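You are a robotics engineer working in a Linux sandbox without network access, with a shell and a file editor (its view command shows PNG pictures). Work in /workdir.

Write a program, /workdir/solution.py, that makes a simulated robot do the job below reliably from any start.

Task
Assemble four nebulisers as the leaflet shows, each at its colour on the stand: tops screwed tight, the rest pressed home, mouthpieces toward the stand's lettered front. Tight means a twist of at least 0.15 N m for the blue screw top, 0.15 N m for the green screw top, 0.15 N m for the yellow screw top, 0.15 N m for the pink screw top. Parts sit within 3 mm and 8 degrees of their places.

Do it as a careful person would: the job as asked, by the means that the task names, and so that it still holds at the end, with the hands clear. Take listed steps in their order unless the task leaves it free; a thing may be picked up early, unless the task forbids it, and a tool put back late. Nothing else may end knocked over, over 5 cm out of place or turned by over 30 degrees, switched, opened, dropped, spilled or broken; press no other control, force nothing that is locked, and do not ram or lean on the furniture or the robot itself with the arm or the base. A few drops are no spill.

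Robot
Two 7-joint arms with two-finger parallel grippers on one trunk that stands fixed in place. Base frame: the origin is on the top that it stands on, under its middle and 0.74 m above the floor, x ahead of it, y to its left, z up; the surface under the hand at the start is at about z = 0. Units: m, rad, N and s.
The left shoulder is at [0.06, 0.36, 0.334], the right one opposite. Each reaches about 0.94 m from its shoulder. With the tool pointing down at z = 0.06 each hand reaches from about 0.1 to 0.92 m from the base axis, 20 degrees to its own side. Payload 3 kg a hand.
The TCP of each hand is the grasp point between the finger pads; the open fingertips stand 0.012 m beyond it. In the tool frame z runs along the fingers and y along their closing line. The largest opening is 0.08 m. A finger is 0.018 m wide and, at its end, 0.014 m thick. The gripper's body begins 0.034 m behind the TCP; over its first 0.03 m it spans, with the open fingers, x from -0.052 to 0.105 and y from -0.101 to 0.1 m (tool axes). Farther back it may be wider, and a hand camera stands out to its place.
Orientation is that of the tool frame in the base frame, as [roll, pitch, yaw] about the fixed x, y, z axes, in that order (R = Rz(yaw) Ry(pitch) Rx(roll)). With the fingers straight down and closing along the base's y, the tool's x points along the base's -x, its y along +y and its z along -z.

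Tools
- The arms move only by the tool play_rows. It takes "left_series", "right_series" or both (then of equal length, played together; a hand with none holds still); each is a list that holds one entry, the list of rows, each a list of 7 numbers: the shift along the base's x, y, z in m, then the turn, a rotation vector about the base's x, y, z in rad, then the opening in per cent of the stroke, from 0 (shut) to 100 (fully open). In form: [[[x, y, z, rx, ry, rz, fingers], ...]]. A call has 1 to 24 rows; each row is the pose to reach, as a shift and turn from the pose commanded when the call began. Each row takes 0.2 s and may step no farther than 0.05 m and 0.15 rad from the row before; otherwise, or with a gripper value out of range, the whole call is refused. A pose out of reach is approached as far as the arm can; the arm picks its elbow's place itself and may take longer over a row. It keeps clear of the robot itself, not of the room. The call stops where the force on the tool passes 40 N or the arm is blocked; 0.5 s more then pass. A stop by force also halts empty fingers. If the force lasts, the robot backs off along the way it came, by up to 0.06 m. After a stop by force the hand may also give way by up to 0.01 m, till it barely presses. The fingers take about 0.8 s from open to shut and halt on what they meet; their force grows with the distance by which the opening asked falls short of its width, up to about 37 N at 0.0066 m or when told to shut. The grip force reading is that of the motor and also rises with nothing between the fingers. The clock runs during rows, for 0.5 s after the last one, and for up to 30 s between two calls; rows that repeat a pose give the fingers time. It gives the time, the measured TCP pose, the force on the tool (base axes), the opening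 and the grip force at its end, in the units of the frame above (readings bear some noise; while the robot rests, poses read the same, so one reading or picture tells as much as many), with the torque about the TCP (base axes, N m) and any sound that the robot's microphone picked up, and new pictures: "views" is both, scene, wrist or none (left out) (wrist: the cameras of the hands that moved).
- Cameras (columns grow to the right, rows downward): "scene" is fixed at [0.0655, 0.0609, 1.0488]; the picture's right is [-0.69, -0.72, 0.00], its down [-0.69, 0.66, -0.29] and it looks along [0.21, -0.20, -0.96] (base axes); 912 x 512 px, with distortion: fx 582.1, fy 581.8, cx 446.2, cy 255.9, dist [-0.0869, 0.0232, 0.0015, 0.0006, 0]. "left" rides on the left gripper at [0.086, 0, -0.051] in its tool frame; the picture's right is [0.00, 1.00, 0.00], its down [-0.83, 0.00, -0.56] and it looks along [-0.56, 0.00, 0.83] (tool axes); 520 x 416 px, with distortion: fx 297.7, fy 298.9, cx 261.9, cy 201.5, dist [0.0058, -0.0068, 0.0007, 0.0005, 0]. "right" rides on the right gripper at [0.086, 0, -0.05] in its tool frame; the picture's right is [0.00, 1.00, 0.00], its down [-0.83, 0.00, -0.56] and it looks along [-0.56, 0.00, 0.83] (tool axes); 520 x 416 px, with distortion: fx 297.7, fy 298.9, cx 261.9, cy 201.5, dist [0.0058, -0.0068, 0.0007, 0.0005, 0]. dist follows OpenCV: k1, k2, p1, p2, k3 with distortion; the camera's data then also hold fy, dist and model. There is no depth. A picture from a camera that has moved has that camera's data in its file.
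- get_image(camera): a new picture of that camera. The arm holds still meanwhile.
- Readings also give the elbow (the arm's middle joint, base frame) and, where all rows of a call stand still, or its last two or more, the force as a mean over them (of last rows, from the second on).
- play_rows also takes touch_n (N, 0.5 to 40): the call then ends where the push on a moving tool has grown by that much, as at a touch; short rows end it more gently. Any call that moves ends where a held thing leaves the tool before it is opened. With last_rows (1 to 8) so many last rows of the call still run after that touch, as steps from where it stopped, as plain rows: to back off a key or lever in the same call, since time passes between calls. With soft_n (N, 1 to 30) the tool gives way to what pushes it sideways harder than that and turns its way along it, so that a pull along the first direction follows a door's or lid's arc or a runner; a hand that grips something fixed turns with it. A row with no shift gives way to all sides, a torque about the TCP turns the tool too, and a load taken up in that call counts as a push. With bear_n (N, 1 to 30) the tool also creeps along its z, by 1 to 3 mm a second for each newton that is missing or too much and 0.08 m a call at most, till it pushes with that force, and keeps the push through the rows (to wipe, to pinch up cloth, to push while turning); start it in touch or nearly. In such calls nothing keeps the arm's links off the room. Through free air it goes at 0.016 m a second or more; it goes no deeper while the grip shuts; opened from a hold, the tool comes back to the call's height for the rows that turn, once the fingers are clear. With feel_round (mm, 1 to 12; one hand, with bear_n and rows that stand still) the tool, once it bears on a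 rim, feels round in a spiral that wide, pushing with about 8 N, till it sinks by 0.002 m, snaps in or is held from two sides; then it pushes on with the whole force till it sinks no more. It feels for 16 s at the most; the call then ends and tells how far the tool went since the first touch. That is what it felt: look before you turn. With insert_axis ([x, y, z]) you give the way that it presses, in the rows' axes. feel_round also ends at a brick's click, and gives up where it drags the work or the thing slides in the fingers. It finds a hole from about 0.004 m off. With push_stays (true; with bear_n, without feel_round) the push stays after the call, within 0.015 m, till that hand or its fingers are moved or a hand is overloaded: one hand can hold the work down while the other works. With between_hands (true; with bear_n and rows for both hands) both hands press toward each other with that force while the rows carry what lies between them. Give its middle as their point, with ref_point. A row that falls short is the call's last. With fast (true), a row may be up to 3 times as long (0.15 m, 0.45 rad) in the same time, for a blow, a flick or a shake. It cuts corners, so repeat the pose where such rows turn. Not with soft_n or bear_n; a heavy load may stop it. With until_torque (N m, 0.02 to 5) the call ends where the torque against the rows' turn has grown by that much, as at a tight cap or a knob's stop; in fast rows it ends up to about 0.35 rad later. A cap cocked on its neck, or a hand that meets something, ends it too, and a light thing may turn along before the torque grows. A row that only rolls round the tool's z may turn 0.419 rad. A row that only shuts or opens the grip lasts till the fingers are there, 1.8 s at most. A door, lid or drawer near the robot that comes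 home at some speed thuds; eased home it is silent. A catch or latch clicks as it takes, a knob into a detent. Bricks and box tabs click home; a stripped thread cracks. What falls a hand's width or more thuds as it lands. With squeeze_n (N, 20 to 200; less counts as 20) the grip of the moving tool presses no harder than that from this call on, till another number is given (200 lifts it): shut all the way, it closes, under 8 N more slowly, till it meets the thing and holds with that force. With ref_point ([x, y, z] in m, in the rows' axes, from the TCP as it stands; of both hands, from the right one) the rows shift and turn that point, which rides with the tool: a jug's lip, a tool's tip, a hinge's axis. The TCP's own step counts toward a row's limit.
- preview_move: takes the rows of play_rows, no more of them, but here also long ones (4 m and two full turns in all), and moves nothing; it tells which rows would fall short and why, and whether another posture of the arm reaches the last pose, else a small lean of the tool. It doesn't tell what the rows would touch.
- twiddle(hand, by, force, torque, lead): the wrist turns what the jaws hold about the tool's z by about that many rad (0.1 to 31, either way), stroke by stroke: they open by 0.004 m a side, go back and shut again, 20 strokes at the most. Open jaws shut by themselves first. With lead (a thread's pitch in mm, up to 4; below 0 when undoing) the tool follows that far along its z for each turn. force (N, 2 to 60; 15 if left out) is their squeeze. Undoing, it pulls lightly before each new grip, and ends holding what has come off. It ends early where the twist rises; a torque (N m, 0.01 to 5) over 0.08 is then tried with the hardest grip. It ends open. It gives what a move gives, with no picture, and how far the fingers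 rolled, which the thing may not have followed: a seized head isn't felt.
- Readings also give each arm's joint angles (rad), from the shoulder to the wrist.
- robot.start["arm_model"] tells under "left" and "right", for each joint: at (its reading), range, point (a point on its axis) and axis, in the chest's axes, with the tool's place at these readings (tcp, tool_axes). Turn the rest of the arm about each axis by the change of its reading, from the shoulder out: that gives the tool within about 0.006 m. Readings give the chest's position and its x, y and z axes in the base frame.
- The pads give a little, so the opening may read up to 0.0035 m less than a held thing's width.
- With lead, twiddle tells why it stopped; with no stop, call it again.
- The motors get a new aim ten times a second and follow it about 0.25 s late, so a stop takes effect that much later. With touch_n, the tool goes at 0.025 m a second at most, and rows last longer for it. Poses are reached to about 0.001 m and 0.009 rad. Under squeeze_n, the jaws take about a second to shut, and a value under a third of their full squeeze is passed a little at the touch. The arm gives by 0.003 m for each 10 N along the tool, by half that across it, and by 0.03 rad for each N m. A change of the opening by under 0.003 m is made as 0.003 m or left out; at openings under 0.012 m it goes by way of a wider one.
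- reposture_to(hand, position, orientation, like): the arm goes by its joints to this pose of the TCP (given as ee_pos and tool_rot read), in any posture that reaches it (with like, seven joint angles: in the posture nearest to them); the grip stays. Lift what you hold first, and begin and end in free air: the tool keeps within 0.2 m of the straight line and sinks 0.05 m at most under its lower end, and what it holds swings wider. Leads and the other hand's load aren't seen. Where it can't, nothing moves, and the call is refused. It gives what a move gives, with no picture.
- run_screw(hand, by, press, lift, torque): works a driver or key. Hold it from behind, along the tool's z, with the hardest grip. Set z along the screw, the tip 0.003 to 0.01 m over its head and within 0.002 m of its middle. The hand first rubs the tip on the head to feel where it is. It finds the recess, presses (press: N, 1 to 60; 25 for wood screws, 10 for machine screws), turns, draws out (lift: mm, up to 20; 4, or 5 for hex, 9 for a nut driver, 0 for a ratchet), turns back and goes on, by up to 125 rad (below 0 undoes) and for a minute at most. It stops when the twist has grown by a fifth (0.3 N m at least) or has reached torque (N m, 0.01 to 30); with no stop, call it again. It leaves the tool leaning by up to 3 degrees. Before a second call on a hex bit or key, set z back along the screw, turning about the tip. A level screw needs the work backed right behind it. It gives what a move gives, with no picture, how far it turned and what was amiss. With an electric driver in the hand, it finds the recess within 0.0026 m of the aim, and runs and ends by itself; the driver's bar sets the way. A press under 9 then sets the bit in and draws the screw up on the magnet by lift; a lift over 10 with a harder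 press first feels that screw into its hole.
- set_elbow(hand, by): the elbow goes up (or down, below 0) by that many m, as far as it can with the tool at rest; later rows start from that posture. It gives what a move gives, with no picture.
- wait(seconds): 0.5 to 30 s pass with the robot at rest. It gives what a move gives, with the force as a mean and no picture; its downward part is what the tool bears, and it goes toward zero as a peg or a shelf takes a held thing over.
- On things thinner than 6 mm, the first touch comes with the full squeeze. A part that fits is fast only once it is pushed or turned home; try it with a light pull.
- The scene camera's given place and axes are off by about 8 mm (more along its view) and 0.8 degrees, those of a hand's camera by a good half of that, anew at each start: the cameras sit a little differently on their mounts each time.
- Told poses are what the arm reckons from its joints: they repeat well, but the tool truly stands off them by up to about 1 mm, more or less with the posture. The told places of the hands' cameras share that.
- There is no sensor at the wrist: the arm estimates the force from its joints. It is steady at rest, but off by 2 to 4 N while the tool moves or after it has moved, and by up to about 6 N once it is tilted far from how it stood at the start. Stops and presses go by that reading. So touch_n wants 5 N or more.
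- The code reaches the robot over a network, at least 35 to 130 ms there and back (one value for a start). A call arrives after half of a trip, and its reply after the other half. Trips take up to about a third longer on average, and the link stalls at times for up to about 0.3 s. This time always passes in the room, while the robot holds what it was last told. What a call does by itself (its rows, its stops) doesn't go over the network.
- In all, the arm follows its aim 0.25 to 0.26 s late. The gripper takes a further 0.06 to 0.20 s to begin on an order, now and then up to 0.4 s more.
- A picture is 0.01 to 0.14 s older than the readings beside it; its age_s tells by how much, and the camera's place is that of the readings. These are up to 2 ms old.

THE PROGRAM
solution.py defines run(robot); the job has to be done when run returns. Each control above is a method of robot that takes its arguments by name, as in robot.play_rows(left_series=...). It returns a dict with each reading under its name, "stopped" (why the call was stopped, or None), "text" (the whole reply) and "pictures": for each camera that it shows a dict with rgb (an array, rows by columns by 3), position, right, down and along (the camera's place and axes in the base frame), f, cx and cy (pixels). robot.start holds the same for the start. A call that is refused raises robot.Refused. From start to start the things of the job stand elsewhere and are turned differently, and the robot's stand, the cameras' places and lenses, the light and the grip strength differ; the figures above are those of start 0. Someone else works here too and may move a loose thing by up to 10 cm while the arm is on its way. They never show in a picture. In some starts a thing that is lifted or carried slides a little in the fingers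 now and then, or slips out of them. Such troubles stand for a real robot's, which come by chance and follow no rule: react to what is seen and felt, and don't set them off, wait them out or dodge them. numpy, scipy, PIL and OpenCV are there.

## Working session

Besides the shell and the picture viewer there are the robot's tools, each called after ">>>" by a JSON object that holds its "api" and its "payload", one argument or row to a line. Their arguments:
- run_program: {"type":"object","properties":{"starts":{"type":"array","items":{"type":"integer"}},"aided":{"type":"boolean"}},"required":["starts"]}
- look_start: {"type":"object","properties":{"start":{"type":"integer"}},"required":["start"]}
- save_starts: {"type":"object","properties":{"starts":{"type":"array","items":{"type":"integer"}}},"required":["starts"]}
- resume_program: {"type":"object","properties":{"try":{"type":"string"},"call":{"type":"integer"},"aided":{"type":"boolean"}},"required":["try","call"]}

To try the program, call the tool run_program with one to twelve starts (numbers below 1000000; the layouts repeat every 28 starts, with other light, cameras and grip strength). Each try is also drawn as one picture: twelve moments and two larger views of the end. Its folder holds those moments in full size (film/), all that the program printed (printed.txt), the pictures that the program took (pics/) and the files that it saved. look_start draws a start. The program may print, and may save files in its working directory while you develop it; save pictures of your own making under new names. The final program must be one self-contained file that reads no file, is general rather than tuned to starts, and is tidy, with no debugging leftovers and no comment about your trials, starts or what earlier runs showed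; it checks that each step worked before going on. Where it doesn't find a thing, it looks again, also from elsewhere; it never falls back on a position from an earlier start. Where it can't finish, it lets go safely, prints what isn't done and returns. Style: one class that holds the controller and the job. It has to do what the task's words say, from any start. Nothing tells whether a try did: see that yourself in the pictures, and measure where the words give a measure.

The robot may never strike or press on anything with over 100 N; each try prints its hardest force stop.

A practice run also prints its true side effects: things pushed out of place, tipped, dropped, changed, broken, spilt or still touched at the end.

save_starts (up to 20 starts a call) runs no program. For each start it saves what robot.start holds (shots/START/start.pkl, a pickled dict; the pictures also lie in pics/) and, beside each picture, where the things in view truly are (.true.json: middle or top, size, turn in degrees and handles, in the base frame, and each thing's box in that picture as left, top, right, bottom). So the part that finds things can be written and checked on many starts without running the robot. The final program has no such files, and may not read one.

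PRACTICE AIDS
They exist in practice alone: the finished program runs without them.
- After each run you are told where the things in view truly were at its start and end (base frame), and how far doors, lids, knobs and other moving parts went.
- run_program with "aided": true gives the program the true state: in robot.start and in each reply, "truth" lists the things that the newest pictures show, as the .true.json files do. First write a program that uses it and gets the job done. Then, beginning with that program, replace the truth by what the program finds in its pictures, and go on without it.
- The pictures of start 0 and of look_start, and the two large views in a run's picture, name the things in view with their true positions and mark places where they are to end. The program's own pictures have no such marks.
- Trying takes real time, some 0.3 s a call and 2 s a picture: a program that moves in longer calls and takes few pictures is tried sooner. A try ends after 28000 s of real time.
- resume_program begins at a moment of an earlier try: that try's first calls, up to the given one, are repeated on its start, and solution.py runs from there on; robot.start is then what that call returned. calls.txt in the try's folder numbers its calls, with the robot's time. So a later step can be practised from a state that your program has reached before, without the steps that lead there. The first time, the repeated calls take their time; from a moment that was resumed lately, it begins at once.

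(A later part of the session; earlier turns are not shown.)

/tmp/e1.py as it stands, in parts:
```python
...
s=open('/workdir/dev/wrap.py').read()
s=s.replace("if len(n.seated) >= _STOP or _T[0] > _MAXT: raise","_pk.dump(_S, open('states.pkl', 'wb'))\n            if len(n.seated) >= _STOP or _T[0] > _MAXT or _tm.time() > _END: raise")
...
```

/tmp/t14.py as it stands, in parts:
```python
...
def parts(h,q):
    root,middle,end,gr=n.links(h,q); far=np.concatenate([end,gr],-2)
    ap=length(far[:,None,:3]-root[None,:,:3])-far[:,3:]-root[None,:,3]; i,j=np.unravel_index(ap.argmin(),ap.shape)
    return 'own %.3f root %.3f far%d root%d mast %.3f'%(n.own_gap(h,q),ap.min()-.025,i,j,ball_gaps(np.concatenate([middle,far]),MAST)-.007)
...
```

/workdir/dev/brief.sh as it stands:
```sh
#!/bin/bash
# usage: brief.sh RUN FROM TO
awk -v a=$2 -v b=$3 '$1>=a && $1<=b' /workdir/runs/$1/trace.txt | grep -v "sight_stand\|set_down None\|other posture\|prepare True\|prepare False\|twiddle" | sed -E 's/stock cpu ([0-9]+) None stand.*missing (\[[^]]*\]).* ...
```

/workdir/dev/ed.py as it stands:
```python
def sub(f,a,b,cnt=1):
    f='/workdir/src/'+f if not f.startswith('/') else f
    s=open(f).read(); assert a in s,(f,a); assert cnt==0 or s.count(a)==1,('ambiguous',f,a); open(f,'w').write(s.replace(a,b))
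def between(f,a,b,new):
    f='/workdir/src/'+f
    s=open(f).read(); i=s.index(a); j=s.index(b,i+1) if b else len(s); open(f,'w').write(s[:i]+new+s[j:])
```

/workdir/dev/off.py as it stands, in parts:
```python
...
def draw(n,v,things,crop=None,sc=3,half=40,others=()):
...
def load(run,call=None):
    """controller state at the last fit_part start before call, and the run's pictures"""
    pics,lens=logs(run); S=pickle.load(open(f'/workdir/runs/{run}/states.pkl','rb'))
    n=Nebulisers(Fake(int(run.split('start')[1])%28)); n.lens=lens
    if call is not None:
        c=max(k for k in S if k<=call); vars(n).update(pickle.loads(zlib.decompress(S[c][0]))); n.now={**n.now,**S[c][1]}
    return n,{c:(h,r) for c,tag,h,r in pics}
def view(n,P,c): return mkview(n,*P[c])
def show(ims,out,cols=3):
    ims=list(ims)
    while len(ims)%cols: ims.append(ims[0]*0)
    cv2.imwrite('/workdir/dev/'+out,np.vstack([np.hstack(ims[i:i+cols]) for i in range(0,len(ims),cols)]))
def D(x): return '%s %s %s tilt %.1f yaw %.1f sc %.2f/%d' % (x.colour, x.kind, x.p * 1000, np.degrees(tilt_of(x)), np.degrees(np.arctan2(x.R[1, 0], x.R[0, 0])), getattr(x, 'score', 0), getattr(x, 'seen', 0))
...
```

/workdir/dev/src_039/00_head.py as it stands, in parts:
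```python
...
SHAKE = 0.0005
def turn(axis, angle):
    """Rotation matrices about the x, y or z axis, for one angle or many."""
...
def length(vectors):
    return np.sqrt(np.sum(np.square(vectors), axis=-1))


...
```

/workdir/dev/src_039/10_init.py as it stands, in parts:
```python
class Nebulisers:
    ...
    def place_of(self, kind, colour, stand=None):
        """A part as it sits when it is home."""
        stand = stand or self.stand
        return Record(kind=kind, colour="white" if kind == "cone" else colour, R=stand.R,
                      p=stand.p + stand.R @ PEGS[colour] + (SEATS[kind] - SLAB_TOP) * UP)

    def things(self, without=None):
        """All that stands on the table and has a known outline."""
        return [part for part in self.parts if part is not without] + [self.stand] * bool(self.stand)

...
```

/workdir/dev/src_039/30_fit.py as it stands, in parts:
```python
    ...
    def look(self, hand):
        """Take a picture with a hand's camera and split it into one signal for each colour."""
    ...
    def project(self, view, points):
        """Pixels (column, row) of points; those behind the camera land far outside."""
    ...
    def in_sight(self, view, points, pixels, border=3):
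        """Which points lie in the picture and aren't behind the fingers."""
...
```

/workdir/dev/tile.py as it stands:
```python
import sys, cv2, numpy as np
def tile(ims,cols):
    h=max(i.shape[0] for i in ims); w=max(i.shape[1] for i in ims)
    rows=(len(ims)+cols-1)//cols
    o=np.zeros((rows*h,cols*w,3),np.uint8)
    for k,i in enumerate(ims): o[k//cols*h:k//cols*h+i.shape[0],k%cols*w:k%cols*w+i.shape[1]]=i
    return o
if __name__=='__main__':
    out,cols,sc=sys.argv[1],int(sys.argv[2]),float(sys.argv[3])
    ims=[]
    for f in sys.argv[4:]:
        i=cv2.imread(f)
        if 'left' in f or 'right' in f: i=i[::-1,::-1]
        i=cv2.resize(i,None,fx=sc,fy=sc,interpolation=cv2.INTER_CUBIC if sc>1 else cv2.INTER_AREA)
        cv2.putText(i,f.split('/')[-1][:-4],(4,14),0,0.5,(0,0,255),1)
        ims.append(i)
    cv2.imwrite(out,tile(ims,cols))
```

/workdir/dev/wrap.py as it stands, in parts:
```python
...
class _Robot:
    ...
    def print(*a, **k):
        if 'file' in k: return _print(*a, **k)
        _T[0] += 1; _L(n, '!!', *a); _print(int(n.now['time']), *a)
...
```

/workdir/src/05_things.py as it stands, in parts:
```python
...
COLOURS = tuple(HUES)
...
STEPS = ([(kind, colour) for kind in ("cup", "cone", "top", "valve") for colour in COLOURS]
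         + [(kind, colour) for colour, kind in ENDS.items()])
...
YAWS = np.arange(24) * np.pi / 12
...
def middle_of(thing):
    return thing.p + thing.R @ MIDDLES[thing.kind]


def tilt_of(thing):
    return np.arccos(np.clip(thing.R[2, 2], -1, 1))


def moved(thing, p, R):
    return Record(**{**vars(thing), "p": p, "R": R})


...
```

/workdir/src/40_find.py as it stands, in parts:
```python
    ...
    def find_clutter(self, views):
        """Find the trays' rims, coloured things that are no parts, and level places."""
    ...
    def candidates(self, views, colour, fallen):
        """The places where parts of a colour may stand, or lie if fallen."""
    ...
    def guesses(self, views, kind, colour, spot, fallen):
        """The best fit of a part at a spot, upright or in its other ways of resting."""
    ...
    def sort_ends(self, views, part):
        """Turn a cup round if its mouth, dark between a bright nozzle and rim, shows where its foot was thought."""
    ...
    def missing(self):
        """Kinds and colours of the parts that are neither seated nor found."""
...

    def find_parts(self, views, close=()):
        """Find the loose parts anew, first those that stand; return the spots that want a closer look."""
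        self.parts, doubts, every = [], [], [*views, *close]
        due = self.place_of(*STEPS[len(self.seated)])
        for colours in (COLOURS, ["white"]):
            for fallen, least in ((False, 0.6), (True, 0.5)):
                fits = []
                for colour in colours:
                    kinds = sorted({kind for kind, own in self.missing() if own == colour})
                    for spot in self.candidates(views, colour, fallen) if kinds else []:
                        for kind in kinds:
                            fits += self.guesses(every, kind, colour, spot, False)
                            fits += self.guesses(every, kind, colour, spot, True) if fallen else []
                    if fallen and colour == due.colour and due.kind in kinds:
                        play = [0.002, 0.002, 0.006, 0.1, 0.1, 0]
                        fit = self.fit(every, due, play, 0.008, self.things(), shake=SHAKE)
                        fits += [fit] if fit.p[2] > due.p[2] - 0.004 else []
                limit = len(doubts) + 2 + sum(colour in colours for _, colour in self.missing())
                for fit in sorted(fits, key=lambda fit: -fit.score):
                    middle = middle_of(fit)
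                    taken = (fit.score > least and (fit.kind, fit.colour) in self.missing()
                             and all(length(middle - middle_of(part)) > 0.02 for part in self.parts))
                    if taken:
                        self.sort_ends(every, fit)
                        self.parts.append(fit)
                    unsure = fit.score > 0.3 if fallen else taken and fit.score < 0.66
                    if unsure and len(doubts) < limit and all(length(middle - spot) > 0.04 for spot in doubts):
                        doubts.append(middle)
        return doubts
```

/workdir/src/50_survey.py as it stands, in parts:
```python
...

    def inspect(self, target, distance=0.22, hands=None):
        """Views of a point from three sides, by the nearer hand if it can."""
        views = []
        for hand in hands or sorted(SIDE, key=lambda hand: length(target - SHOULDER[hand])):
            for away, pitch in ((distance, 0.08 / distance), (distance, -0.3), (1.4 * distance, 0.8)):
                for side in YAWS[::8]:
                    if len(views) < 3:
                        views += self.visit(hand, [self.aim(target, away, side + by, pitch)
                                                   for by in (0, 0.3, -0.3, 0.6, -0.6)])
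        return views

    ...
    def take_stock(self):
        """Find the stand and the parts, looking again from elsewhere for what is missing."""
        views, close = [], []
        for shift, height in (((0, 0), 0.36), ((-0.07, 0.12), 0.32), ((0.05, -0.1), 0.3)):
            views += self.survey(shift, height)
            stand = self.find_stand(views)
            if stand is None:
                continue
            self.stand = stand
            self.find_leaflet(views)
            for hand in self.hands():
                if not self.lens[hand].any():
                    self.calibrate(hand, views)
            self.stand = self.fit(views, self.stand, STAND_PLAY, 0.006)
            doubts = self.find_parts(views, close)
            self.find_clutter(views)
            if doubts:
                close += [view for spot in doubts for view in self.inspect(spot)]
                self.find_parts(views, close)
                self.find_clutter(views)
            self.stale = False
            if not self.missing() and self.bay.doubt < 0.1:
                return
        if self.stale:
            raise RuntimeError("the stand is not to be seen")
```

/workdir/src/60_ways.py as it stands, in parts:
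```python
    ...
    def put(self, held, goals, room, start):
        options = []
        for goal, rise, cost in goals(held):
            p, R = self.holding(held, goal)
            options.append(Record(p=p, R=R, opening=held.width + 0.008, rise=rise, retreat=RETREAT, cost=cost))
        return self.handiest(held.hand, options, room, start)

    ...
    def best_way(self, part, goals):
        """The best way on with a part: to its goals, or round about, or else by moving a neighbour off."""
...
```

```bash
cd /workdir && dev/brief.sh 040_start28 400 1100 250 | grep -v "doubts\|^ *[0-9]* [0-9.]* ==" | head -120
```

```text
 403 765.8 grip True blue mouthpiece [-0.6 0. 25.1] tilt 179.7 yaw 89.7 sc 0.91/228 w 0.0259
 405 769.5 DROP blue mouthpiece [248.4 115.8 86.4] tilt 43.3 yaw -92.7 sc 0.91/228
 408 774.2 !! blue mouthpiece: a part slipped out of the fingers
 454 867.3 stock cpu 89 missing []
 454 867.3 best_way way blue mouthpiece(130) left lean 0.00 cost 0.8+1.3 take [307.6 115.3 29.7] put [383.2 340.3 20.5] lean 0.70 tilt 90 tabl cpu 29
 462 908.0 refit off 1.6 blue mouthpiece [295.4 118.7 28.7] tilt 130.6 yaw -96.5 sc 0.83/128 truth-est [0.8 0.1 0.6] z [-0.017, 0.052] yaw -96.0 tilt 131
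 464 909.4 refit off 0.2 blue mouthpiece [295.5 118.6 28.7] tilt 130.9 yaw -96.6 sc 0.82/147 truth-est [0.7 0.2 0.7] z [-0.017, 0.052] yaw -96.0 tilt 131
 468 915.8 grip True blue mouthpiece [-11.3 0. 0.6] tilt 48.8 yaw 80.7 sc 0.95/460 w 0.0242
 472 923.1 in_hand px 2.8 sc 0.83/115 mid [12.8 -1.8 12.1] -> [13.5 -2.2 11.9] tilt 89.9 -> 90.1 truth (array([14.1, -2.3, 12. ]), 90)
 474 929.2 > play_rows l ['touch_n'] [297.8 -89.9 19.7] F [1.5, -0.9, 2.0] w 0.0242 q7 -0.54 touch
 478 933.9 refit FAILED blue mouthpiece [287.2 -89.2 15.4] tilt 89.6 yaw -67.7 sc 0.18/166 truth [('blue mouthpiece', [0.334, -0.065, 0.013], 135)]
 478 933.9 !! blue mouthpiece: a part is not where it was
 525 1018.1 stock cpu 54 missing []
 525 1018.1 best_way way blue mouthpiece(134) right lean -0.60 cost 1.8+4.2 take [323.1 -71.1 30. ] put [ 344.2 -223.4 112.1] lean 1.74 tilt 0 seat cpu 28
 533 1057.3 refit off 4.0 blue mouthpiece [313.6 -76.2 26.8] tilt 134.8 yaw -55.7 sc 0.79/149 truth-est [ 0. -0.4 -0.8] z [-0.022, 0.047] yaw -55.0 tilt 135
 535 1058.6 refit off 0.6 blue mouthpiece [314. -75.9 27. ] tilt 135.2 yaw -55.9 sc 0.83/166 truth-est [-0.3 -0.7 -0.9] z [-0.022, 0.047] yaw -55.0 tilt 135
 538 1064.2 grip True blue mouthpiece [-9.2 0. 5.5] tilt 79.0 yaw 87.6 sc 0.96/439 w 0.0242
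 539 REFUSED reposture_to right [0.343, -0.223, 0.263] [1.18, 0.39, -0.28, 2.25, -0.64, 2.14, -0.39] from [0.52, 0.3, 0.23, 2.35, 0.14, 1.07, -2.9] it found no way there; nothing moved
 544 1074.4 in_hand px 9.1 sc 0.81/113 mid [17.5 -1.6 3.3] -> [17.5 -2.8 3.2] tilt 0.2 -> 2.4 truth (array([17.7, -2.1, 3.6]), 1)
 544 1074.4 !! blue mouthpiece: there is nowhere to put the part
 549 1082.9 in_hand px 2.8 sc 0.84/125 mid [17.5 -2.8 3.2] -> [17.7 -2.7 3.9] tilt 89.9 -> 89.8 truth (array([18.2, -2.1, 4.7]), 89)
 551 1088.8 > play_rows r ['touch_n'] [380.5 -98.6 20.8] F [0.8, 1.0, 3.5] w 0.0242 q7 -0.06 touch
 555 1093.3 refit FAILED blue mouthpiece [391.4 -96.3 15.4] tilt 89.1 yaw 141.3 sc 0.19/154 truth [('blue mouthpiece', [0.364, -0.135, 0.013], 138)]
 555 1093.3 !! blue mouthpiece: a part is not where it was
 604 1187.6 stock cpu 64 missing []
 604 1187.6 best_way way blue mouthpiece(136) left lean 0.00 cost 1.1+1.9 take [ 372.5 -122.1 33.1] put [378. 364.2 19.9] lean 0.81 tilt 90 tabl cpu 17
 615 1235.8 refit off 3.9 blue mouthpiece [ 377.6 -116.9 28.1] tilt 138.2 yaw 144.1 sc 0.88/148 truth-est [-0.3 0.4 -0.9] z [-0.02, 0.046] yaw 145.0 tilt 138
 617 1237.1 refit off 0.4 blue mouthpiece [ 377.5 -116.8 27.7] tilt 137.7 yaw 144.2 sc 0.91/175 truth-est [-0.2 0.3 -0.7] z [-0.02, 0.046] yaw 145.0 tilt 138
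 623 1245.3 grip True blue mouthpiece [-8.2 0. 2.6] tilt 42.2 yaw 89.6 sc 0.98/445 w 0.0250
 629 1258.1 in_hand px 1.9 sc 0.71/173 mid [14.6 -0.1 16.7] -> [15. -0.1 17.1] tilt 90.1 -> 89.7 truth (array([15.7, 0.3, 17.1]), 90)
 631 1264.0 > play_rows l ['touch_n'] [377.9 364.6 20.6] F [-0.5, -1.2, 1.6] w 0.025 q7 0.32 touch
 635 1268.6 refit FAILED blue mouthpiece [374.6 368.6 14.9] tilt 90.4 yaw -176.2 sc 0.22/169 truth [('blue mouthpiece', [0.379, 0.32, 0.013], 138)]
 635 1268.6 !! blue mouthpiece: a part is not where it was
 698 1385.9 stock cpu 55 missing []
 698 1385.9 best_way way blue mouthpiece(136) left lean 0.00 cost 1.2+1.8 take [377.5 332.1 30.2] put [318.2 -84. 19.8] lean 0.82 tilt 90 tabl cpu 11
 707 1431.7 refit off 4.9 blue mouthpiece [376.3 342.9 27.3] tilt 138.6 yaw -171.2 sc 0.86/149 truth-est [-0.5 -0.6 0.1] z [-0.02, 0.046] yaw -171.0 tilt 138
 709 1433.0 refit off 0.1 blue mouthpiece [376.2 342.9 27.3] tilt 138.5 yaw -171.4 sc 0.88/175 truth-est [-0.5 -0.5 0.1] z [-0.02, 0.046] yaw -171.0 tilt 138
 713 1439.8 grip True blue mouthpiece [-10.5 0. -0.8] tilt 41.7 yaw 90.0 sc 0.92/520 w 0.0252
 718 1447.7 in_hand px 1.4 sc 0.64/172 mid [12.2 0. 13.5] -> [12.6 -0.1 13.6] tilt 90.1 -> 89.8 truth (array([13.3, 0. , 13.7]), 89)
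 720 1453.7 > play_rows l ['touch_n'] [318.7 -84.7 20.1] F [0.5, 0.8, 0.2] w 0.0252 q7 0.60 touch
 724 1458.7 refit FAILED blue mouthpiece [326.8 -87.1 13.1] tilt 93.7 yaw 91.5 sc 0.22/166 truth [('blue mouthpiece', [0.272, -0.087, 0.013], 137)]
 724 1458.7 !! blue mouthpiece: a part is not where it was
 785 1569.4 stock cpu 58 missing []
 785 1569.4 best_way way blue mouthpiece(135) right lean 0.90 cost 1.8+2.9 take [284.7 -87. 25.6] put [ 341.8 -226.4 115.3] lean -1.47 tilt 0 seat cpu 24
 794 1620.9 > play_rows r [] [ 257. -104.9 95.7] F [1.7, -3.0, -0.8] w 0.0384 q7 -0.28 the arm was blocked 
 794 1620.9 !! blue mouthpiece: the arm was stopped on its way
 843 1710.7 stock cpu 56 missing []
 843 1710.7 best_way way blue mouthpiece(135) left lean 0.90 cost 1.4+5.0 take [284.5 -86.8 25.6] put [ 343.2 -226.8 115.3] lean -1.47 tilt 0 seat cpu 23
 855 1760.7 refit off 4.8 blue mouthpiece [294. -88. 27.4] tilt 138.4 yaw 89.6 sc 0.92/105 truth-est [ 0.6 -0.2 -0. ] z [-0.02, 0.046] yaw 89.0 tilt 137
 857 1762.0 refit off 1.7 blue mouthpiece [295.1 -88.1 26.1] tilt 135.6 yaw 89.1 sc 0.91/175 truth-est [ 0.2 -0.1 0.1] z [-0.02, 0.046] yaw 89.0 tilt 137
 860 1767.6 grip True blue mouthpiece [ 9.9 -0. 4.6] tilt 95.9 yaw -89.5 sc 0.98/448 w 0.0247
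 865 1776.1 in_hand px 1.4 sc 0.75/87 mid [-15. 0.7 -5.5] -> [-15.4 0.9 -5.2] tilt 0.1 -> 0.6 truth (array([-14.4, -0.1, -5.4]), 1)
 867 1777.6 in_hand px 5.5 sc 0.79/73 mid [-15. 0.7 -5.5] -> [-15.2 0.7 -4.1] tilt 0.0 -> 0.6 truth (array([-14.4, 1.1, -5.3]), 1)
 870 1782.9 > play_rows l ['touch_n'] [ 344.1 -228.3 119.6] F [0.8, -2.9, -1.3] w 0.0247 q7 -2.32 touch
 870 1782.9 insert True proud 5.6
 873 1787.7 best_way way blue mouthpiece(0) left lean 0.00 cost 1.1+0.7 take [ 341.9 -232.4 134.5] put [ 342.1 -231.9 129.9] lean 0.00 tilt 0 seat 
 882 1802.6 refit off 2.7 blue mouthpiece [ 342.6 -230.1 109. ] tilt 3.0 yaw 143.4 sc 0.89/70 truth-est [-0.5 0.3 -0.1] z [0.108, 0.161] yaw 144.0 tilt 1
 884 1803.8 refit off 0.4 blue mouthpiece [ 342.6 -229.9 108.6] tilt 3.4 yaw 143.8 sc 0.91/71 truth-est [-0.5 0.3 0.3] z [0.108, 0.161] yaw 144.0 tilt 1
 887 1810.4 grip True blue mouthpiece [ 1.2 -0. 25. ] tilt 176.2 yaw -90.2 sc 0.98/448 w 0.0257
 889 1813.3 resists True 
 893 1817.8 judge FAILED blue mouthpiece [ 342.4 -230.4 108.4] tilt 3.1 yaw 144.2 sc 0.89/71 truth [('blue mouthpiece', [0.346, -0.225, 0.136], 1)]
 893 1817.8 !! blue mouthpiece: the part doesn't sit right
 940 1899.8 stock cpu 49 missing []
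 940 1899.8 best_way way blue mouthpiece(8) right lean 0.00 cost 0.7+0.7 take [ 342.9 -230.8 134.7] put [ 341. -229.9 129.1] lean -0.00 tilt 0 seat 
 948 1932.4 refit off 3.7 blue mouthpiece [ 343.2 -229.9 110.4] tilt 2.7 yaw 143.6 sc 0.89/70 truth-est [-1. -0.1 -0.4] z [0.11, 0.162] yaw 144.0 tilt 1
 950 1933.9 refit off 0.4 blue mouthpiece [ 343.7 -229.9 110.3] tilt 3.1 yaw 143.6 sc 0.81/74 truth-est [-1.1 -0.1 -0.4] z [0.11, 0.162] yaw 144.0 tilt 1
 956 1943.5 grip True blue mouthpiece [-0.1 0. 26.3] tilt 178.6 yaw -90.6 sc 0.62/315 w 0.0252
 958 1946.4 resists False 
 960 1949.7 DROP blue mouthpiece [ 340.8 -227.5 174.7] tilt 31.0 yaw 143.9 sc 0.62/315
 961 1951.1 > play_rows r [] [ 351.5 -218.4 196.8] F [0.7, -0.1, 2.6] w 0.0799 q7 2.04 {'heard': 'thud'}
 963 1954.2 !! blue mouthpiece: a part slipped out of the fingers
1012 2045.2 stock cpu 55 missing []
1012 2045.2 best_way way blue mouthpiece(134) right lean -0.45 cost 5.8+1.0 take [ 426.3 -123.9 35.5] put [320.1 -90.1 21.9] lean 0.33 tilt 90 tabl cpu 8
1021 2086.8 refit off 4.5 blue mouthpiece [ 428.3 -116.3 26.8] tilt 135.9 yaw 174.4 sc 0.86/150 truth-est [-0.1 -0.9 -0.4] z [-0.022, 0.047] yaw 175.0 tilt 135
1023 2088.1 refit off 1.3 blue mouthpiece [ 428.2 -116.7 27.1] tilt 134.9 yaw 173.9 sc 0.87/169 truth-est [ 0. -0.2 -1.1] z [-0.022, 0.047] yaw 175.0 tilt 135
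1029 2096.5 grip True blue mouthpiece [-5. 0. 7.6] tilt 70.7 yaw 86.1 sc 0.96/450 w 0.0242
1034 2107.2 in_hand px 8.3 sc 0.76/132 mid [21.7 -1.5 9.2] -> [22.1 -2.5 9.5] tilt 89.9 -> 89.8 truth (array([21.2, -2.6, 9.7]), 91)
1037 2110.2 in_hand px 1.7 sc 0.79/135 mid [22.1 -2.5 9.5] -> [22.5 -2.8 9.1] tilt 89.9 -> 90.2 truth (array([22.3, -2.6, 9.6]), 91)
1039 2116.0 > play_rows r ['touch_n'] [314.9 -96.9 22.6] F [0.4, 1.5, 0.0] w 0.0242 q7 0.78 touch
1043 2120.8 refit FAILED blue mouthpiece [ 306.3 -105.3 15.9] tilt 90.3 yaw 19.7 sc 0.06/163 truth []
1043 2120.8 !! blue mouthpiece: a part is not where it was
1093 2216.4 stock cpu 76 missing []
```

```bash
cd /workdir && cat > /tmp/d.py <<'E'
exec(open('/workdir/dev/off.py').read())
n,P=load('040_start44',253)
cs=[c for c in sorted(P) if 102<c<=253]
V={c:view(n,P,c) for c in cs}
print([(c,V[c].hand[0],int(1000*length(V[c].at-[.262,.316,.02]))) for c in cs])
at=np.array([.26,.305,.022])
ok=[c for c in cs if n.in_sight(V[c],at[None],n.project(V[c],at[None]),8)[0]]
ok=sorted(ok,key=lambda c:length(V[c].at-at))[:12]
print(ok)
show([draw(n,V[c],[],at,2,80) for c in ok],'a.png',4)
for c in ok[:1]: print([(t['name'],t['centre'],t['tilt'],t['yaw']) for t in P[c][1]['truth'] if 'blue' in t['name']])
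E
python /tmp/d.py
```

```text
[(107, 'l', 487), (110, 'l', 404), (113, 'l', 375), (116, 'l', 363), (119, 'l', 375), (126, 'r', 515), (129, 'r', 695), (132, 'r', 899), (135, 'r', 912), (138, 'r', 678), (145, 'l', 224), (149, 'l', 224), (153, 'l', 223), (157, 'l', 378), (160, 'l', 316), (164, 'l', 373), (167, 'l', 398), (170, 'l', 323), (176, 'r', 588), (179, 'r', 771), (184, 'r', 992), (187, 'r', 1016), (194, 'l', 223), (198, 'l', 223), (202, 'l', 223), (207, 'l', 535), (210, 'l', 428), (213, 'l', 329), (216, 'l', 284), (219, 'l', 374), (226, 'r', 409), (229, 'r', 598), (232, 'r', 795), (235, 'r', 796), (238, 'r', 560), (245, 'l', 232), (249, 'l', 231), (253, 'l', 231)]
[194, 145, 202, 153, 198, 149, 245, 249, 253, 216, 160, 170]
[('blue nebuliser cup', [0.262, 0.316, 0.022], 90, -94.0), ('blue screw top', [0.413, 0.353, 0.024], 0, -91.0), ('blue valve chamber', [0.423, -0.237, 0.024], 0, -91.0), ('blue mouthpiece', [0.25, 0.285, 0.03], 0, -107.0)]
```

View /workdir/dev/a.png

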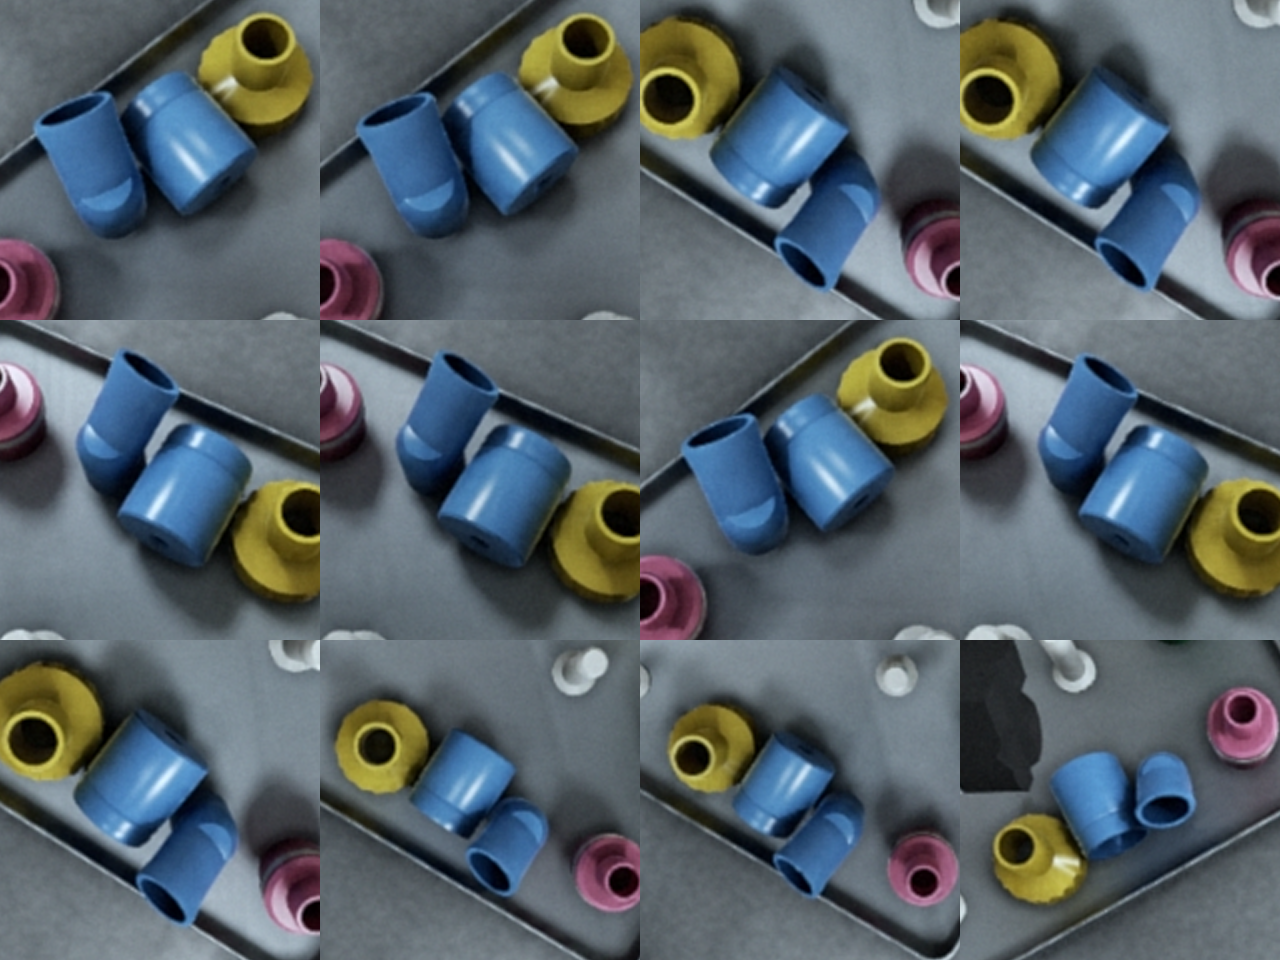

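```bash
cd /workdir && cat > /tmp/ed2.py <<'E'
exec(open('/workdir/dev/ed.py').read())
between('40_find.py','    def find_parts(self',None,'''    def sightings(self, views, every, colour, fallen):
        """Fits of the missing parts of a colour, wherever the views from above suggest one."""
        kinds, fits = sorted({kind for kind, own in self.missing() if own == colour}), []
        for spot, kind in product(self.candidates(views, colour, fallen) if kinds else [], kinds):
            fits += self.guesses(every, kind, colour, spot, False)
            fits += self.guesses(every, kind, colour, spot, True) if fallen else []
        due = self.place_of(*STEPS[len(self.seated)])
        if fallen and colour == due.colour and due.kind in kinds:
            twisted = due.kind == "mouthpiece"
            for R in turn("z", YAWS[::2] if twisted else [0]):
                play = [0.002, 0.002, 0.006, 0.1, 0.1, 0.3 * twisted]
                fit = self.fit(every, moved(due, due.p, R @ due.R), play, 0.008, self.things(), shake=SHAKE)
                fits += [fit] if fit.p[2] > due.p[2] - 0.004 else []
        return fits

    def claim(self, views, every, colours, fallen, doubts):
        """Note the missing parts of some colours that show well, and doubtful spots; tell whether a part showed."""
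        fits = [fit for colour in colours for fit in self.sightings(views, every, colour, fallen)]
        known, limit = len(self.parts), len(doubts) + 2 + sum(colour in colours for _, colour in self.missing())
        for fit in sorted(fits, key=lambda fit: -fit.score):
            middle = middle_of(fit)
            taken = (fit.score > (0.5 if fallen else 0.6) and (fit.kind, fit.colour) in self.missing()
                     and all(length(middle - middle_of(part)) > 0.02 for part in self.parts))
            if taken:
                self.sort_ends(every, fit)
                self.parts.append(fit)
            unsure = fit.score > 0.3 if fallen else taken and fit.score < 0.66
            if unsure and len(doubts) < limit and all(length(middle - spot) > 0.04 for spot in doubts):
                doubts.append(middle)
        return len(self.parts) > known

    def find_parts(self, views, close=()):
        """Find the loose parts anew, first those that stand; return the spots that want a closer look."""
        self.parts, doubts, every = [], [], [*views, *close]
        for colours in (COLOURS, ["white"]):
            self.claim(views, every, colours, False, doubts)
            # A part that has been found may have hidden one of its colour beside it.
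            if self.claim(views, every, colours, True, doubts):
                self.claim(views, every, colours, True, doubts)
        return doubts
''')
sub('50_survey.py','''    def inspect(self, target, distance=0.22, hands=None):''','''    def inspect(self, target, distance=0.22, hands=None, heading=0.0):''')
sub('50_survey.py','''                for side in YAWS[::8]:''','''                for side in heading + YAWS[::8]:''')
sub('50_survey.py','''        for shift, height in (((0, 0), 0.36), ((-0.07, 0.12), 0.32), ((0.05, -0.1), 0.3)):''','''        for shift, height, heading in (((0, 0), 0.36, 0), ((-0.07, 0.12), 0.32, 0.7), ((0.05, -0.1), 0.3, 1.4)):''')
sub('50_survey.py','''for view in self.inspect(spot)]''','''for view in self.inspect(spot, heading=heading)]''')
E
python /tmp/ed2.py; cat >> dev/off.py <<'E'
def dw(x):
    if not x: return x
    return 'way %s %s(%d) %s lean %.2f w %.0f cost %.1f+%.1f take %s put %s lean %.2f tilt %.0f %s' % (x.part.colour, x.part.kind, np.degrees(tilt_of(x.part)), x.held.hand, x.held.lean, 1000*x.held.width, x.take.cost, x.put.cost, x.take.p * 1000, x.put.p * 1000, np.arccos(min(1, -x.put.R[2, 2])) * np.sign(x.put.R[2, 0]), np.degrees(np.arccos(np.clip((x.put.R @ x.held.R)[2, 2], -1, 1))), x.goals.func.__name__[:4])
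def plan(n):
    n.shunned=[]; kind,colour=STEPS[len(n.seated)]; place=n.place_of(kind,colour)
    part=min((p for p in n.parts if (p.kind,p.colour)==(kind,place.colour)),key=lambda p: length(p.p-place.p)+tilt_of(p))
    t=time.time(); w=n.best_way(part, partial(n.seat_goals, kind, colour)); print(D(part),'\n   ',dw(w),'%.0fs'%(time.time()-t)); return w
E
cat > /tmp/d.py <<'E'
exec(open('/workdir/dev/off.py').read())
n,P=load('040_start44',253)
V={c:view(n,P,c) for c in sorted(P) if 102<c<=153}
views=[V[c] for c in V if c<=138]; close=[V[c] for c in V if c>138]
for cl in ((),close):
    t=time.time(); d=n.find_parts(views,cl); print(time.time()-t,d,n.missing(),[D(p) for p in n.parts if p.colour=='blue'])
n.find_clutter(views)
plan(n)
E
python /tmp/d.py
```

```text
37.60892963409424 [array([0.26, 0.32, 0.02])] [] ['blue top [413.15 351.74   3.  ] tilt 0.0 yaw 0.0 sc 0.91/279', 'blue valve [ 422.67 -237.17    3.  ] tilt 0.0 yaw 0.0 sc 0.83/162', 'blue cup [282.72 314.27  21.88] tilt 91.3 yaw -50.5 sc 0.69/276', 'blue mouthpiece [257.03 282.54   3.  ] tilt 0.0 yaw -105.9 sc 0.87/211']
42.251320123672485 [array([0.26, 0.32, 0.02])] [] ['blue top [412.93 352.1    3.  ] tilt 0.0 yaw -0.0 sc 0.92/409', 'blue valve [ 422.67 -237.17    3.  ] tilt 0.0 yaw 0.0 sc 0.83/162', 'blue cup [282.4  314.32  20.93] tilt 90.4 yaw 83.4 sc 0.63/444', 'blue mouthpiece [256.73 283.11   3.  ] tilt 0.0 yaw -105.8 sc 0.89/344']
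blue cup [282.4  314.32  20.93] tilt 90.4 yaw 83.4 sc 0.63/444 
    way blue cup(90) right lean 0.25 w 40 cost 8.3+0.8 take [261.92 310.95  32.63] put [328.08 -83.95  30.79] lean 0.00 tilt 90 tabl 9s
```

```bash
cd /workdir && for r in 29 31 33 35 37 40 41 42 47 50; do echo "=== $r"; grep -v "sight_stand\|other posture\|twiddle\|doubts\| == " runs/040_start$r/trace.txt | grep -B5 'not where it was' | grep -v '!!\|refit off' | sed -E 's/ +/ /g; s/\{.stopped.*//; s/stock cpu.*missing (\[[^]]*\]).*/stock \1/' | cut -c1-215; done
```

```text
=== 29
 604 1136.1 DROP white cone [388.9 309.7 73.4] tilt 38.6 yaw 7.0 sc 0.83/118
 677 1263.8 stock []
 677 1263.8 best_way way white cone(0) left lean 0.35 cost 4.1+1.8 take [280.9 455.4 41. ] put [274.2 172.8 79. ] lean 0.35 tilt 0 seat cpu 4
 688 1309.5 refit FAILED white cone [280.9 455.4 3. ] tilt 0.0 yaw -0.0 sc 0.00/67 truth []
=== 31
1115 2144.5 grip True white cone [-18.1 -0. 21.2] tilt 112.9 yaw 7.4 sc 0.89/378 w 0.0122
1119 2152.8 in_hand px 1.9 sc 0.89/57 mid [-0.6 0. 13.8] -> [-0.4 -0. 13.7] tilt 14.7 -> 16.0 truth (array([ 0.7, 0.3, 13.6]), 17)
1121 2158.6 > play_rows r ['touch_n'] [167.8 36.4 29.3] F [0.4, -1.0, -1.3] w 0.0122 q7 0.47 
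1125 2163.0 refit FAILED white cone [160.3 36.4 3.1] tilt 0.0 yaw 176.9 sc 0.23/73 truth [('jet cone', [0.172, 0.036, 0.019], 0)]
=== 33
 0 0.0 plan C
 80 111.4 stock []
 80 111.4 way green mouthpiece(0) left lean 0.00 cost 2.6+0.8 take [ 279. -275. 28.] put [ 402. -132. 25.] lean 0.00 tilt 0 tabl
 94 160.7 refit FAILED green mouthpiece [ 279. -274.6 6.6] tilt 0.0 yaw -88.5 sc 0.40/131 truth [('green mouthpiece', [0.273, -0.275, 0.03], 0)]
--
 413 753.8 DROP pink valve [264.1 205.3 86.5] tilt 46.5 yaw 10.7 sc 0.75/243
 461 842.5 stock []
 461 842.5 best_way way pink valve(0) left lean 0.00 cost 2.5+1.4 take [307.6 195.8 29. ] put [ 264.7 -160.9 104.5] lean 0.00 tilt 0 seat 
 469 881.6 refit FAILED pink valve [307.9 195.9 4.3] tilt 0.0 yaw -0.0 sc 0.38/128 truth []
--
 796 1495.5 grip True pink mask [2.6 0. 3.6] tilt 35.1 yaw 113.8 sc 0.90/448 w 0.0242
 801 1506.0 in_hand px 7.4 sc 0.74/164 mid [15.9 0. 22.5] -> [15.2 -0.1 23.4] tilt 93.9 -> 99.1 truth
 804 1508.8 in_hand px 2.3 sc 0.74/165 mid [15.2 -0.1 23.4] -> [15.1 -0.1 23.7] tilt 111.1 -> 112.2 truth
 806 1514.4 > play_rows r ['touch_n'] [ 308.9 -572. 39.9] F [-0.3, 3.0, 2.2] w 0.0239 q7 0.18 
 810 1518.8 refit FAILED pink mask [ 312.2 -566.6 43. ] tilt 111.8 yaw -41.9 sc 0.08/181 truth []
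=== 35
1228 2290.1 grip True white cone [-18. 0. 20.9] tilt 111.8 yaw -9.9 sc 0.86/319 w 0.0119
1233 2300.7 in_hand px 3.8 sc 0.79/65 mid [-0.4 -0. 13.8] -> [-0. -0.2 14.2] tilt 14.5 -> 15.7 truth (array([ 3. , -0.5, 13.2]), 15)
1235 2306.9 > play_rows r ['touch_n'] [ 402.1 -138.3 27.2] F [-0.1, -0.5, 4.4] w 0.0119 q7 0.30 
1239 2311.5 refit FAILED white cone [ 401.8 -130.8 2.9] tilt 0.0 yaw 93.7 sc 0.21/79 truth [('jet cone', [0.401, -0.139, 0.019], 0)]
=== 37
1086 1998.7 DROP white cone [235. 499.9 71.9] tilt 40.3 yaw 177.9 sc 0.89/331
1222 2267.1 stock []
1222 2267.1 best_way way white cone(86) left lean -0.40 cost 4.4+3.0 take [221.3 552. 20.6] put [329. 541.7 28.4] lean 0.97 tilt 8 tabl cpu 17
1232 2311.6 refit FAILED white cone [251.9 564.5 9.9] tilt 90.7 yaw -55.6 sc 0.37/104 truth [('jet cone', [0.224, 0.554, 0.009], 96)]
=== 40
 0 0.0 plan A
 81 113.2 stock []
 81 113.2 best_way way blue cup(0) left lean 0.00 cost 2.8+1.4 take [337.7 385. 33. ] put [376.1 -16.4 51.6] lean 0.00 tilt 0 seat 
 92 158.8 refit FAILED blue cup [340.7 386.2 3.1] tilt 0.0 yaw -0.0 sc 0.02/120 truth []
=== 41
 0 0.0 plan A
 90 159.5 stock []
 90 159.5 way green mouthpiece(89) left lean 0.00 cost 3.1+0.9 take [ 277.1 -261.9 26.2] put [410.9 34. 23. ] lean 0.01 tilt 90 tabl
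 102 210.8 refit FAILED green mouthpiece [ 289.8 -264.3 15.3] tilt 89.9 yaw 91.9 sc 0.05/145 truth [('green mouthpiece', [0.294, -0.277, 0.017], 89)]
=== 42
 509 968.2 grip True blue mouthpiece [-10.1 0. -0.9] tilt 44.0 yaw 99.1 sc 0.89/460 w 0.0244
 514 977.4 in_hand px 8.5 sc 0.81/141 mid [13. 1.6 12.6] -> [13.8 2.9 12.6] tilt 90.0 -> 89.7 truth (array([13.9, 2.7, 12.1]), 89)
 517 979.8 in_hand px 1.3 sc 0.80/137 mid [13.8 2.9 12.6] -> [14.2 2.7 12.5] tilt 89.7 -> 89.5 truth (array([14.1, 2.5, 12.1]), 89)
 519 985.7 > play_rows l ['touch_n'] [338.8 485.4 18.9] F [1.9, -0.7, 1.9] w 0.0244 q7 -0.33 
 523 991.0 refit FAILED blue mouthpiece [351.3 487.7 14.9] tilt 89.2 yaw 72.5 sc 0.16/170 truth [('blue mouthpiece', [0.307, 0.507, 0.013], 135)]
--
 593 REFUSED reposture_to left [0.266, 0.42, 0.085] [0.76, -0.17, -1.31, 2.94, 0.16, 0.81, -0.56] from [1.47, 0.56, -1.61, 2.94, 1.22, 0.61, -1.69] it found no way there; nothing moved
 600 1174.9 in_hand px 5.7 sc 0.83/144 mid [15.2 1.6 12.3] -> [15.5 2.6 12.7] tilt 101.6 -> 101.6 truth (array([15.9, 2.5, 13. ]), 101)
 603 1178.2 in_hand px 2.4 sc 0.82/144 mid [15.5 2.6 12.7] -> [15.6 2.2 12.9] tilt 101.3 -> 101.4 truth (array([15.9, 2.2, 13.1]), 101)
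 605 1184.4 > play_rows l ['touch_n'] [ 180.6 -110.2 20.5] F [1.4, -0.8, 3.2] w 0.0244 q7 0.63 
 609 1189.0 refit FAILED blue mouthpiece [ 188.1 -103.5 19.1] tilt 101.7 yaw 94.3 sc 0.22/169 truth [('blue mouthpiece', [0.141, -0.105, 0.013], 135)]
--
 672 1338.5 grip True blue mouthpiece [-8.5 0. 1.8] tilt 44.7 yaw 100.0 sc 0.95/481 w 0.0242
 677 1347.4 in_hand px 4.0 sc 0.88/124 mid [14.8 1.8 15. ] -> [15.2 2.4 15.3] tilt 90.1 -> 90.1 truth (array([15.4, 2.6, 15.6]), 90)
 679 1353.3 > play_rows l ['touch_n'] [331. 507.6 20.5] F [-0.9, 0.3, 4.2] w 0.0242 q7 0.07 
 683 1357.8 refit FAILED blue mouthpiece [322.9 515.2 14.7] tilt 90.8 yaw -169.6 sc 0.21/169 truth []
=== 47
 230 352.9 stock []
 230 352.9 best_way way pink top(0) left lean 0.00 cost 1.6+0.8 take [ 273.1 -269.8 40. ] put [283.5 -51.9 92.4] lean 0.00 tilt 0 seat 
 243 400.3 refit FAILED pink top [ 272.2 -270.6 3.4] tilt 0.0 yaw -0.0 sc 0.00/151 truth []
=== 50
 200 337.9 DROP blue top [469.5 408.9 88.3] tilt 37.9 yaw -6.8 sc 0.83/238
 252 434.1 stock []
 252 434.1 best_way way blue top(0) left lean 0.00 cost 0.5+0.7 take [476.8 434.5 40. ] put [189.9 14.9 92.2] lean 0.00 tilt 0 seat 
 260 473.2 refit FAILED blue top [477.4 434.7 6.4] tilt 0.0 yaw 0.0 sc 0.30/116 truth [('blue screw top', [0.483, 0.435, 0.028], 29)]
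--
 663 1301.0 best_way way blue mouthpiece(87) right lean -0.50 cost 2.3+4.9 take [288.4 178. 43.1] put [ 195.9 -126.3 19.4] lean 0.87 tilt 9 tabl cpu 61
 673 1346.0 grip False w 0.0380
 673 1346.0 best_way way blue mouthpiece(86) right lean -0.60 cost 2.6+3.2 take [290.3 178.3 38.5] put [ 196.6 -125.9 17.9] lean 0.83 tilt 5 tabl cpu 65
 681 1382.8 refit FAILED blue mouthpiece [308.6 176.6 22.7] tilt 83.8 yaw -94.9 sc 0.38/153 truth [('blue mouthpiece', [0.279, 0.181, 0.014], 70)]
```

```bash
cd /workdir && python - <<'E'
import glob,re,collections
ev=[]
for f in sorted(glob.glob('/workdir/runs/0[34]*/trace.txt')):
    L=open(f).read().split('\n'); g=0
    for i,l in enumerate(L):
        if 'grip True' in l: g+=1
        if 'the held thing left the tool' in l:
            nxt=[x for x in L[i:i+8] if 'stock cpu' in x]
            ev.append((f.split('/')[-2],g,L[i+1].split('!!')[-1][:22],re.findall(r'[a-z]{4}:[0-9.]+\(\d+\)',nxt[0]) if nxt else None, l.split('>')[1][:48]))
for e in ev: print(*e)
print(len(glob.glob('/workdir/runs/0[34]*/trace.txt')))
E
grep -h "grip True" runs/040*/trace.txt | awk '($6=="cone" && $NF>0.03)||($6=="cup" && $NF>0.0385)||($6=="valve"&&$NF>0.036)||($6=="top"&&$NF>0.03&&$NF<0.042)'
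```

```text
033_start35 2  green cup: a part sli []  play_rows r [] [ 355.5 -335.   102.9] F [0.3, -
033_start49 1  blue cup: a part slip []  play_rows l [] [337.7 387.6 102.9] F [0.5, -0.8
034_start31 2  green cup: a part sli ['gcup:0.88(89)']  play_rows r [] [ 355.5 -335.   103.5] F [0.4, -
034_start51 2  green cup: a part sli ['gcup:0.98(89)']  play_rows r [] [ 354.8 -234.7  103.1] F [0.1, -
035_start37 14  green cone: a part sl ['wcon:0.93(95)', 'wcon:0.85(97)']  play_rows l [] [ 248.1 -281.2   95.2] F [0.3, -
037_start37 3  yellow cup: a part sl []  play_rows l [] [413.6 315.3 104.2] F [0.4, -1.7
039_start35 3  green cup: a part sli ['gcup:0.89(89)']  play_rows r [] [ 355.5 -334.8  103.8] F [0.2, -
040_start35 10  yellow cup: a part sl []  reposture_to l [] [368.9 -88.5  92.4] F [-0.2, 
040_start35 11  yellow cup: a part sl []  play_rows l [] [384.5 -89.7  98.9] F [-0.3, 1.2
040_start40 6  yellow cup: a part sl []  play_rows l [] [407.6 318.9 104.6] F [-1.8, 0.2
89
 389  755.0   grip True yellow cup [ 0.7 20.1  3.2] tilt 90.0 yaw -0.0 sc 0.87/453 w 0.0403
 531  980.5   grip True pink cup [  4.7 -19.9  10.2] tilt 90.0 yaw 0.0 sc 0.96/432 w 0.0403
 885 1619.8   grip True white cone [-4.8 18.1 10.2] tilt 90.0 yaw 0.1 sc 0.69/410 w 0.0378
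 556 1111.8   grip True yellow cup [  5.3 -19.5   9.9] tilt 90.0 yaw -0.0 sc 0.90/440 w 0.0403
1007 1947.9   grip True white cone [ -4.1 -17.5  10.6] tilt 90.0 yaw -0.1 sc 0.91/336 w 0.0380
```

```bash
cd /workdir && cat > /tmp/d.py <<'E'
exec(open('/workdir/dev/off.py').read())
n,P=load('040_start33',80)
cs=[c for c in sorted(P) if 80<c<=94]; V=[view(n,P,c) for c in cs]; print(cs,[P[c][1]['pictures'][P[c][0]].get('age_s') for c in cs])
part=[p for p in n.parts if (p.kind,p.colour)==('mouthpiece','green')][0]; print(D(part))
others=n.things(part)
ims=[]
for reach in (0.01,0.004):
    seen=n.fit(V,part,[.01,.01,.002,0,0,.2],reach,others,swell=0.6); print(D(seen))
    print([D(n.fit([v],seen,[0.001]*3+[0]*3,0.002,others,swell=1)) for v in V])
    ims+=[draw(n,v,[seen],middle_of(part),3,70,others) for v in V]
show(ims,'a.png',2)
E
python /tmp/d.py; dev/brief.sh 040_start33 94 160 200
```

```text
[89, 91, 94] [0.102, 0.101, 0.101]
green mouthpiece [ 278.98 -275.03    3.  ] tilt 0.0 yaw -89.4 sc 0.85/205
green mouthpiece [ 279.37 -274.76    6.08] tilt 0.0 yaw -89.1 sc 0.57/389
['green mouthpiece [ 279.47 -274.86    6.19] tilt 0.0 yaw -89.1 sc 0.73/126', 'green mouthpiece [ 279.34 -274.8     6.08] tilt 0.0 yaw -89.1 sc 0.65/133', 'green mouthpiece [ 279.1  -274.86    5.93] tilt 0.0 yaw -89.1 sc 0.48/130']
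green mouthpiece [ 279.56 -274.77    5.47] tilt 0.0 yaw -90.1 sc 0.59/388
['green mouthpiece [ 279.52 -274.83    5.8 ] tilt 0.0 yaw -90.1 sc 0.64/124', 'green mouthpiece [ 279.6  -274.77    5.49] tilt 0.0 yaw -90.1 sc 0.68/134', 'green mouthpiece [ 279.36 -274.9     5.48] tilt 0.0 yaw -90.1 sc 0.44/131']
 94 160.7 refit FAILED green mouthpiece [ 279. -274.6 6.6] tilt 0.0 yaw -88.5 sc 0.40/131 truth [('green mouthpiece', [0.273, -0.275, 0.03], 0)]
 94 160.7 !! pink cup: a part is not where it was
 130 203.4 stock cpu 34 missing []
 130 203.4 == prepare
 130 203.4 way green mouthpiece(0) left lean 0.00 cost 2.4+1.3 take [ 278.7 -274.8 28. ] put [162. -36. 25.] lean -0.00 tilt 0 tabl
 142 251.3 refit off 1.7 green mouthpiece [ 278.6 -274.6 4.7] tilt 0.0 yaw -89.1 sc 0.63/159 truth-est [ 1.8 -0.3 -0.4] z [0.004, 0.055] yaw -90.0 tilt 0
 144 252.3 refit off 0.2 green mouthpiece [ 278.6 -274.7 4.5] tilt 0.0 yaw -89.2 sc 0.76/168 truth-est [ 1.9 -0.2 -0.3] z [0.004, 0.055] yaw -90.0 tilt 0
 150 261.6 grip True green mouthpiece [-0.3 0. 25.2] tilt 180.0 yaw 90.4 sc 0.78/342 w 0.0257
 154 267.2 in_hand px 6.7 sc 0.51/118 mid [-7.8 -0. -0.6] -> [-7.9 0.2 0.6] tilt 0.2 -> 0.2 truth (array([-6.4, -0.1, -0.1]), 0)
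 158 273.4 in_hand px 1.5 sc 0.64/119 mid [-7.9 0.2 0.6] -> [-8.3 0.1 0.7] tilt 0.1 -> 0.6 truth (array([-5.9, -0. , -0.4]), 0)
 160 279.2 > play_rows l ['touch_n'] [162.7 36. 25.9] F [0.0, 0.5, -0.5] w 0.0257 q7 -1.09 touch
```

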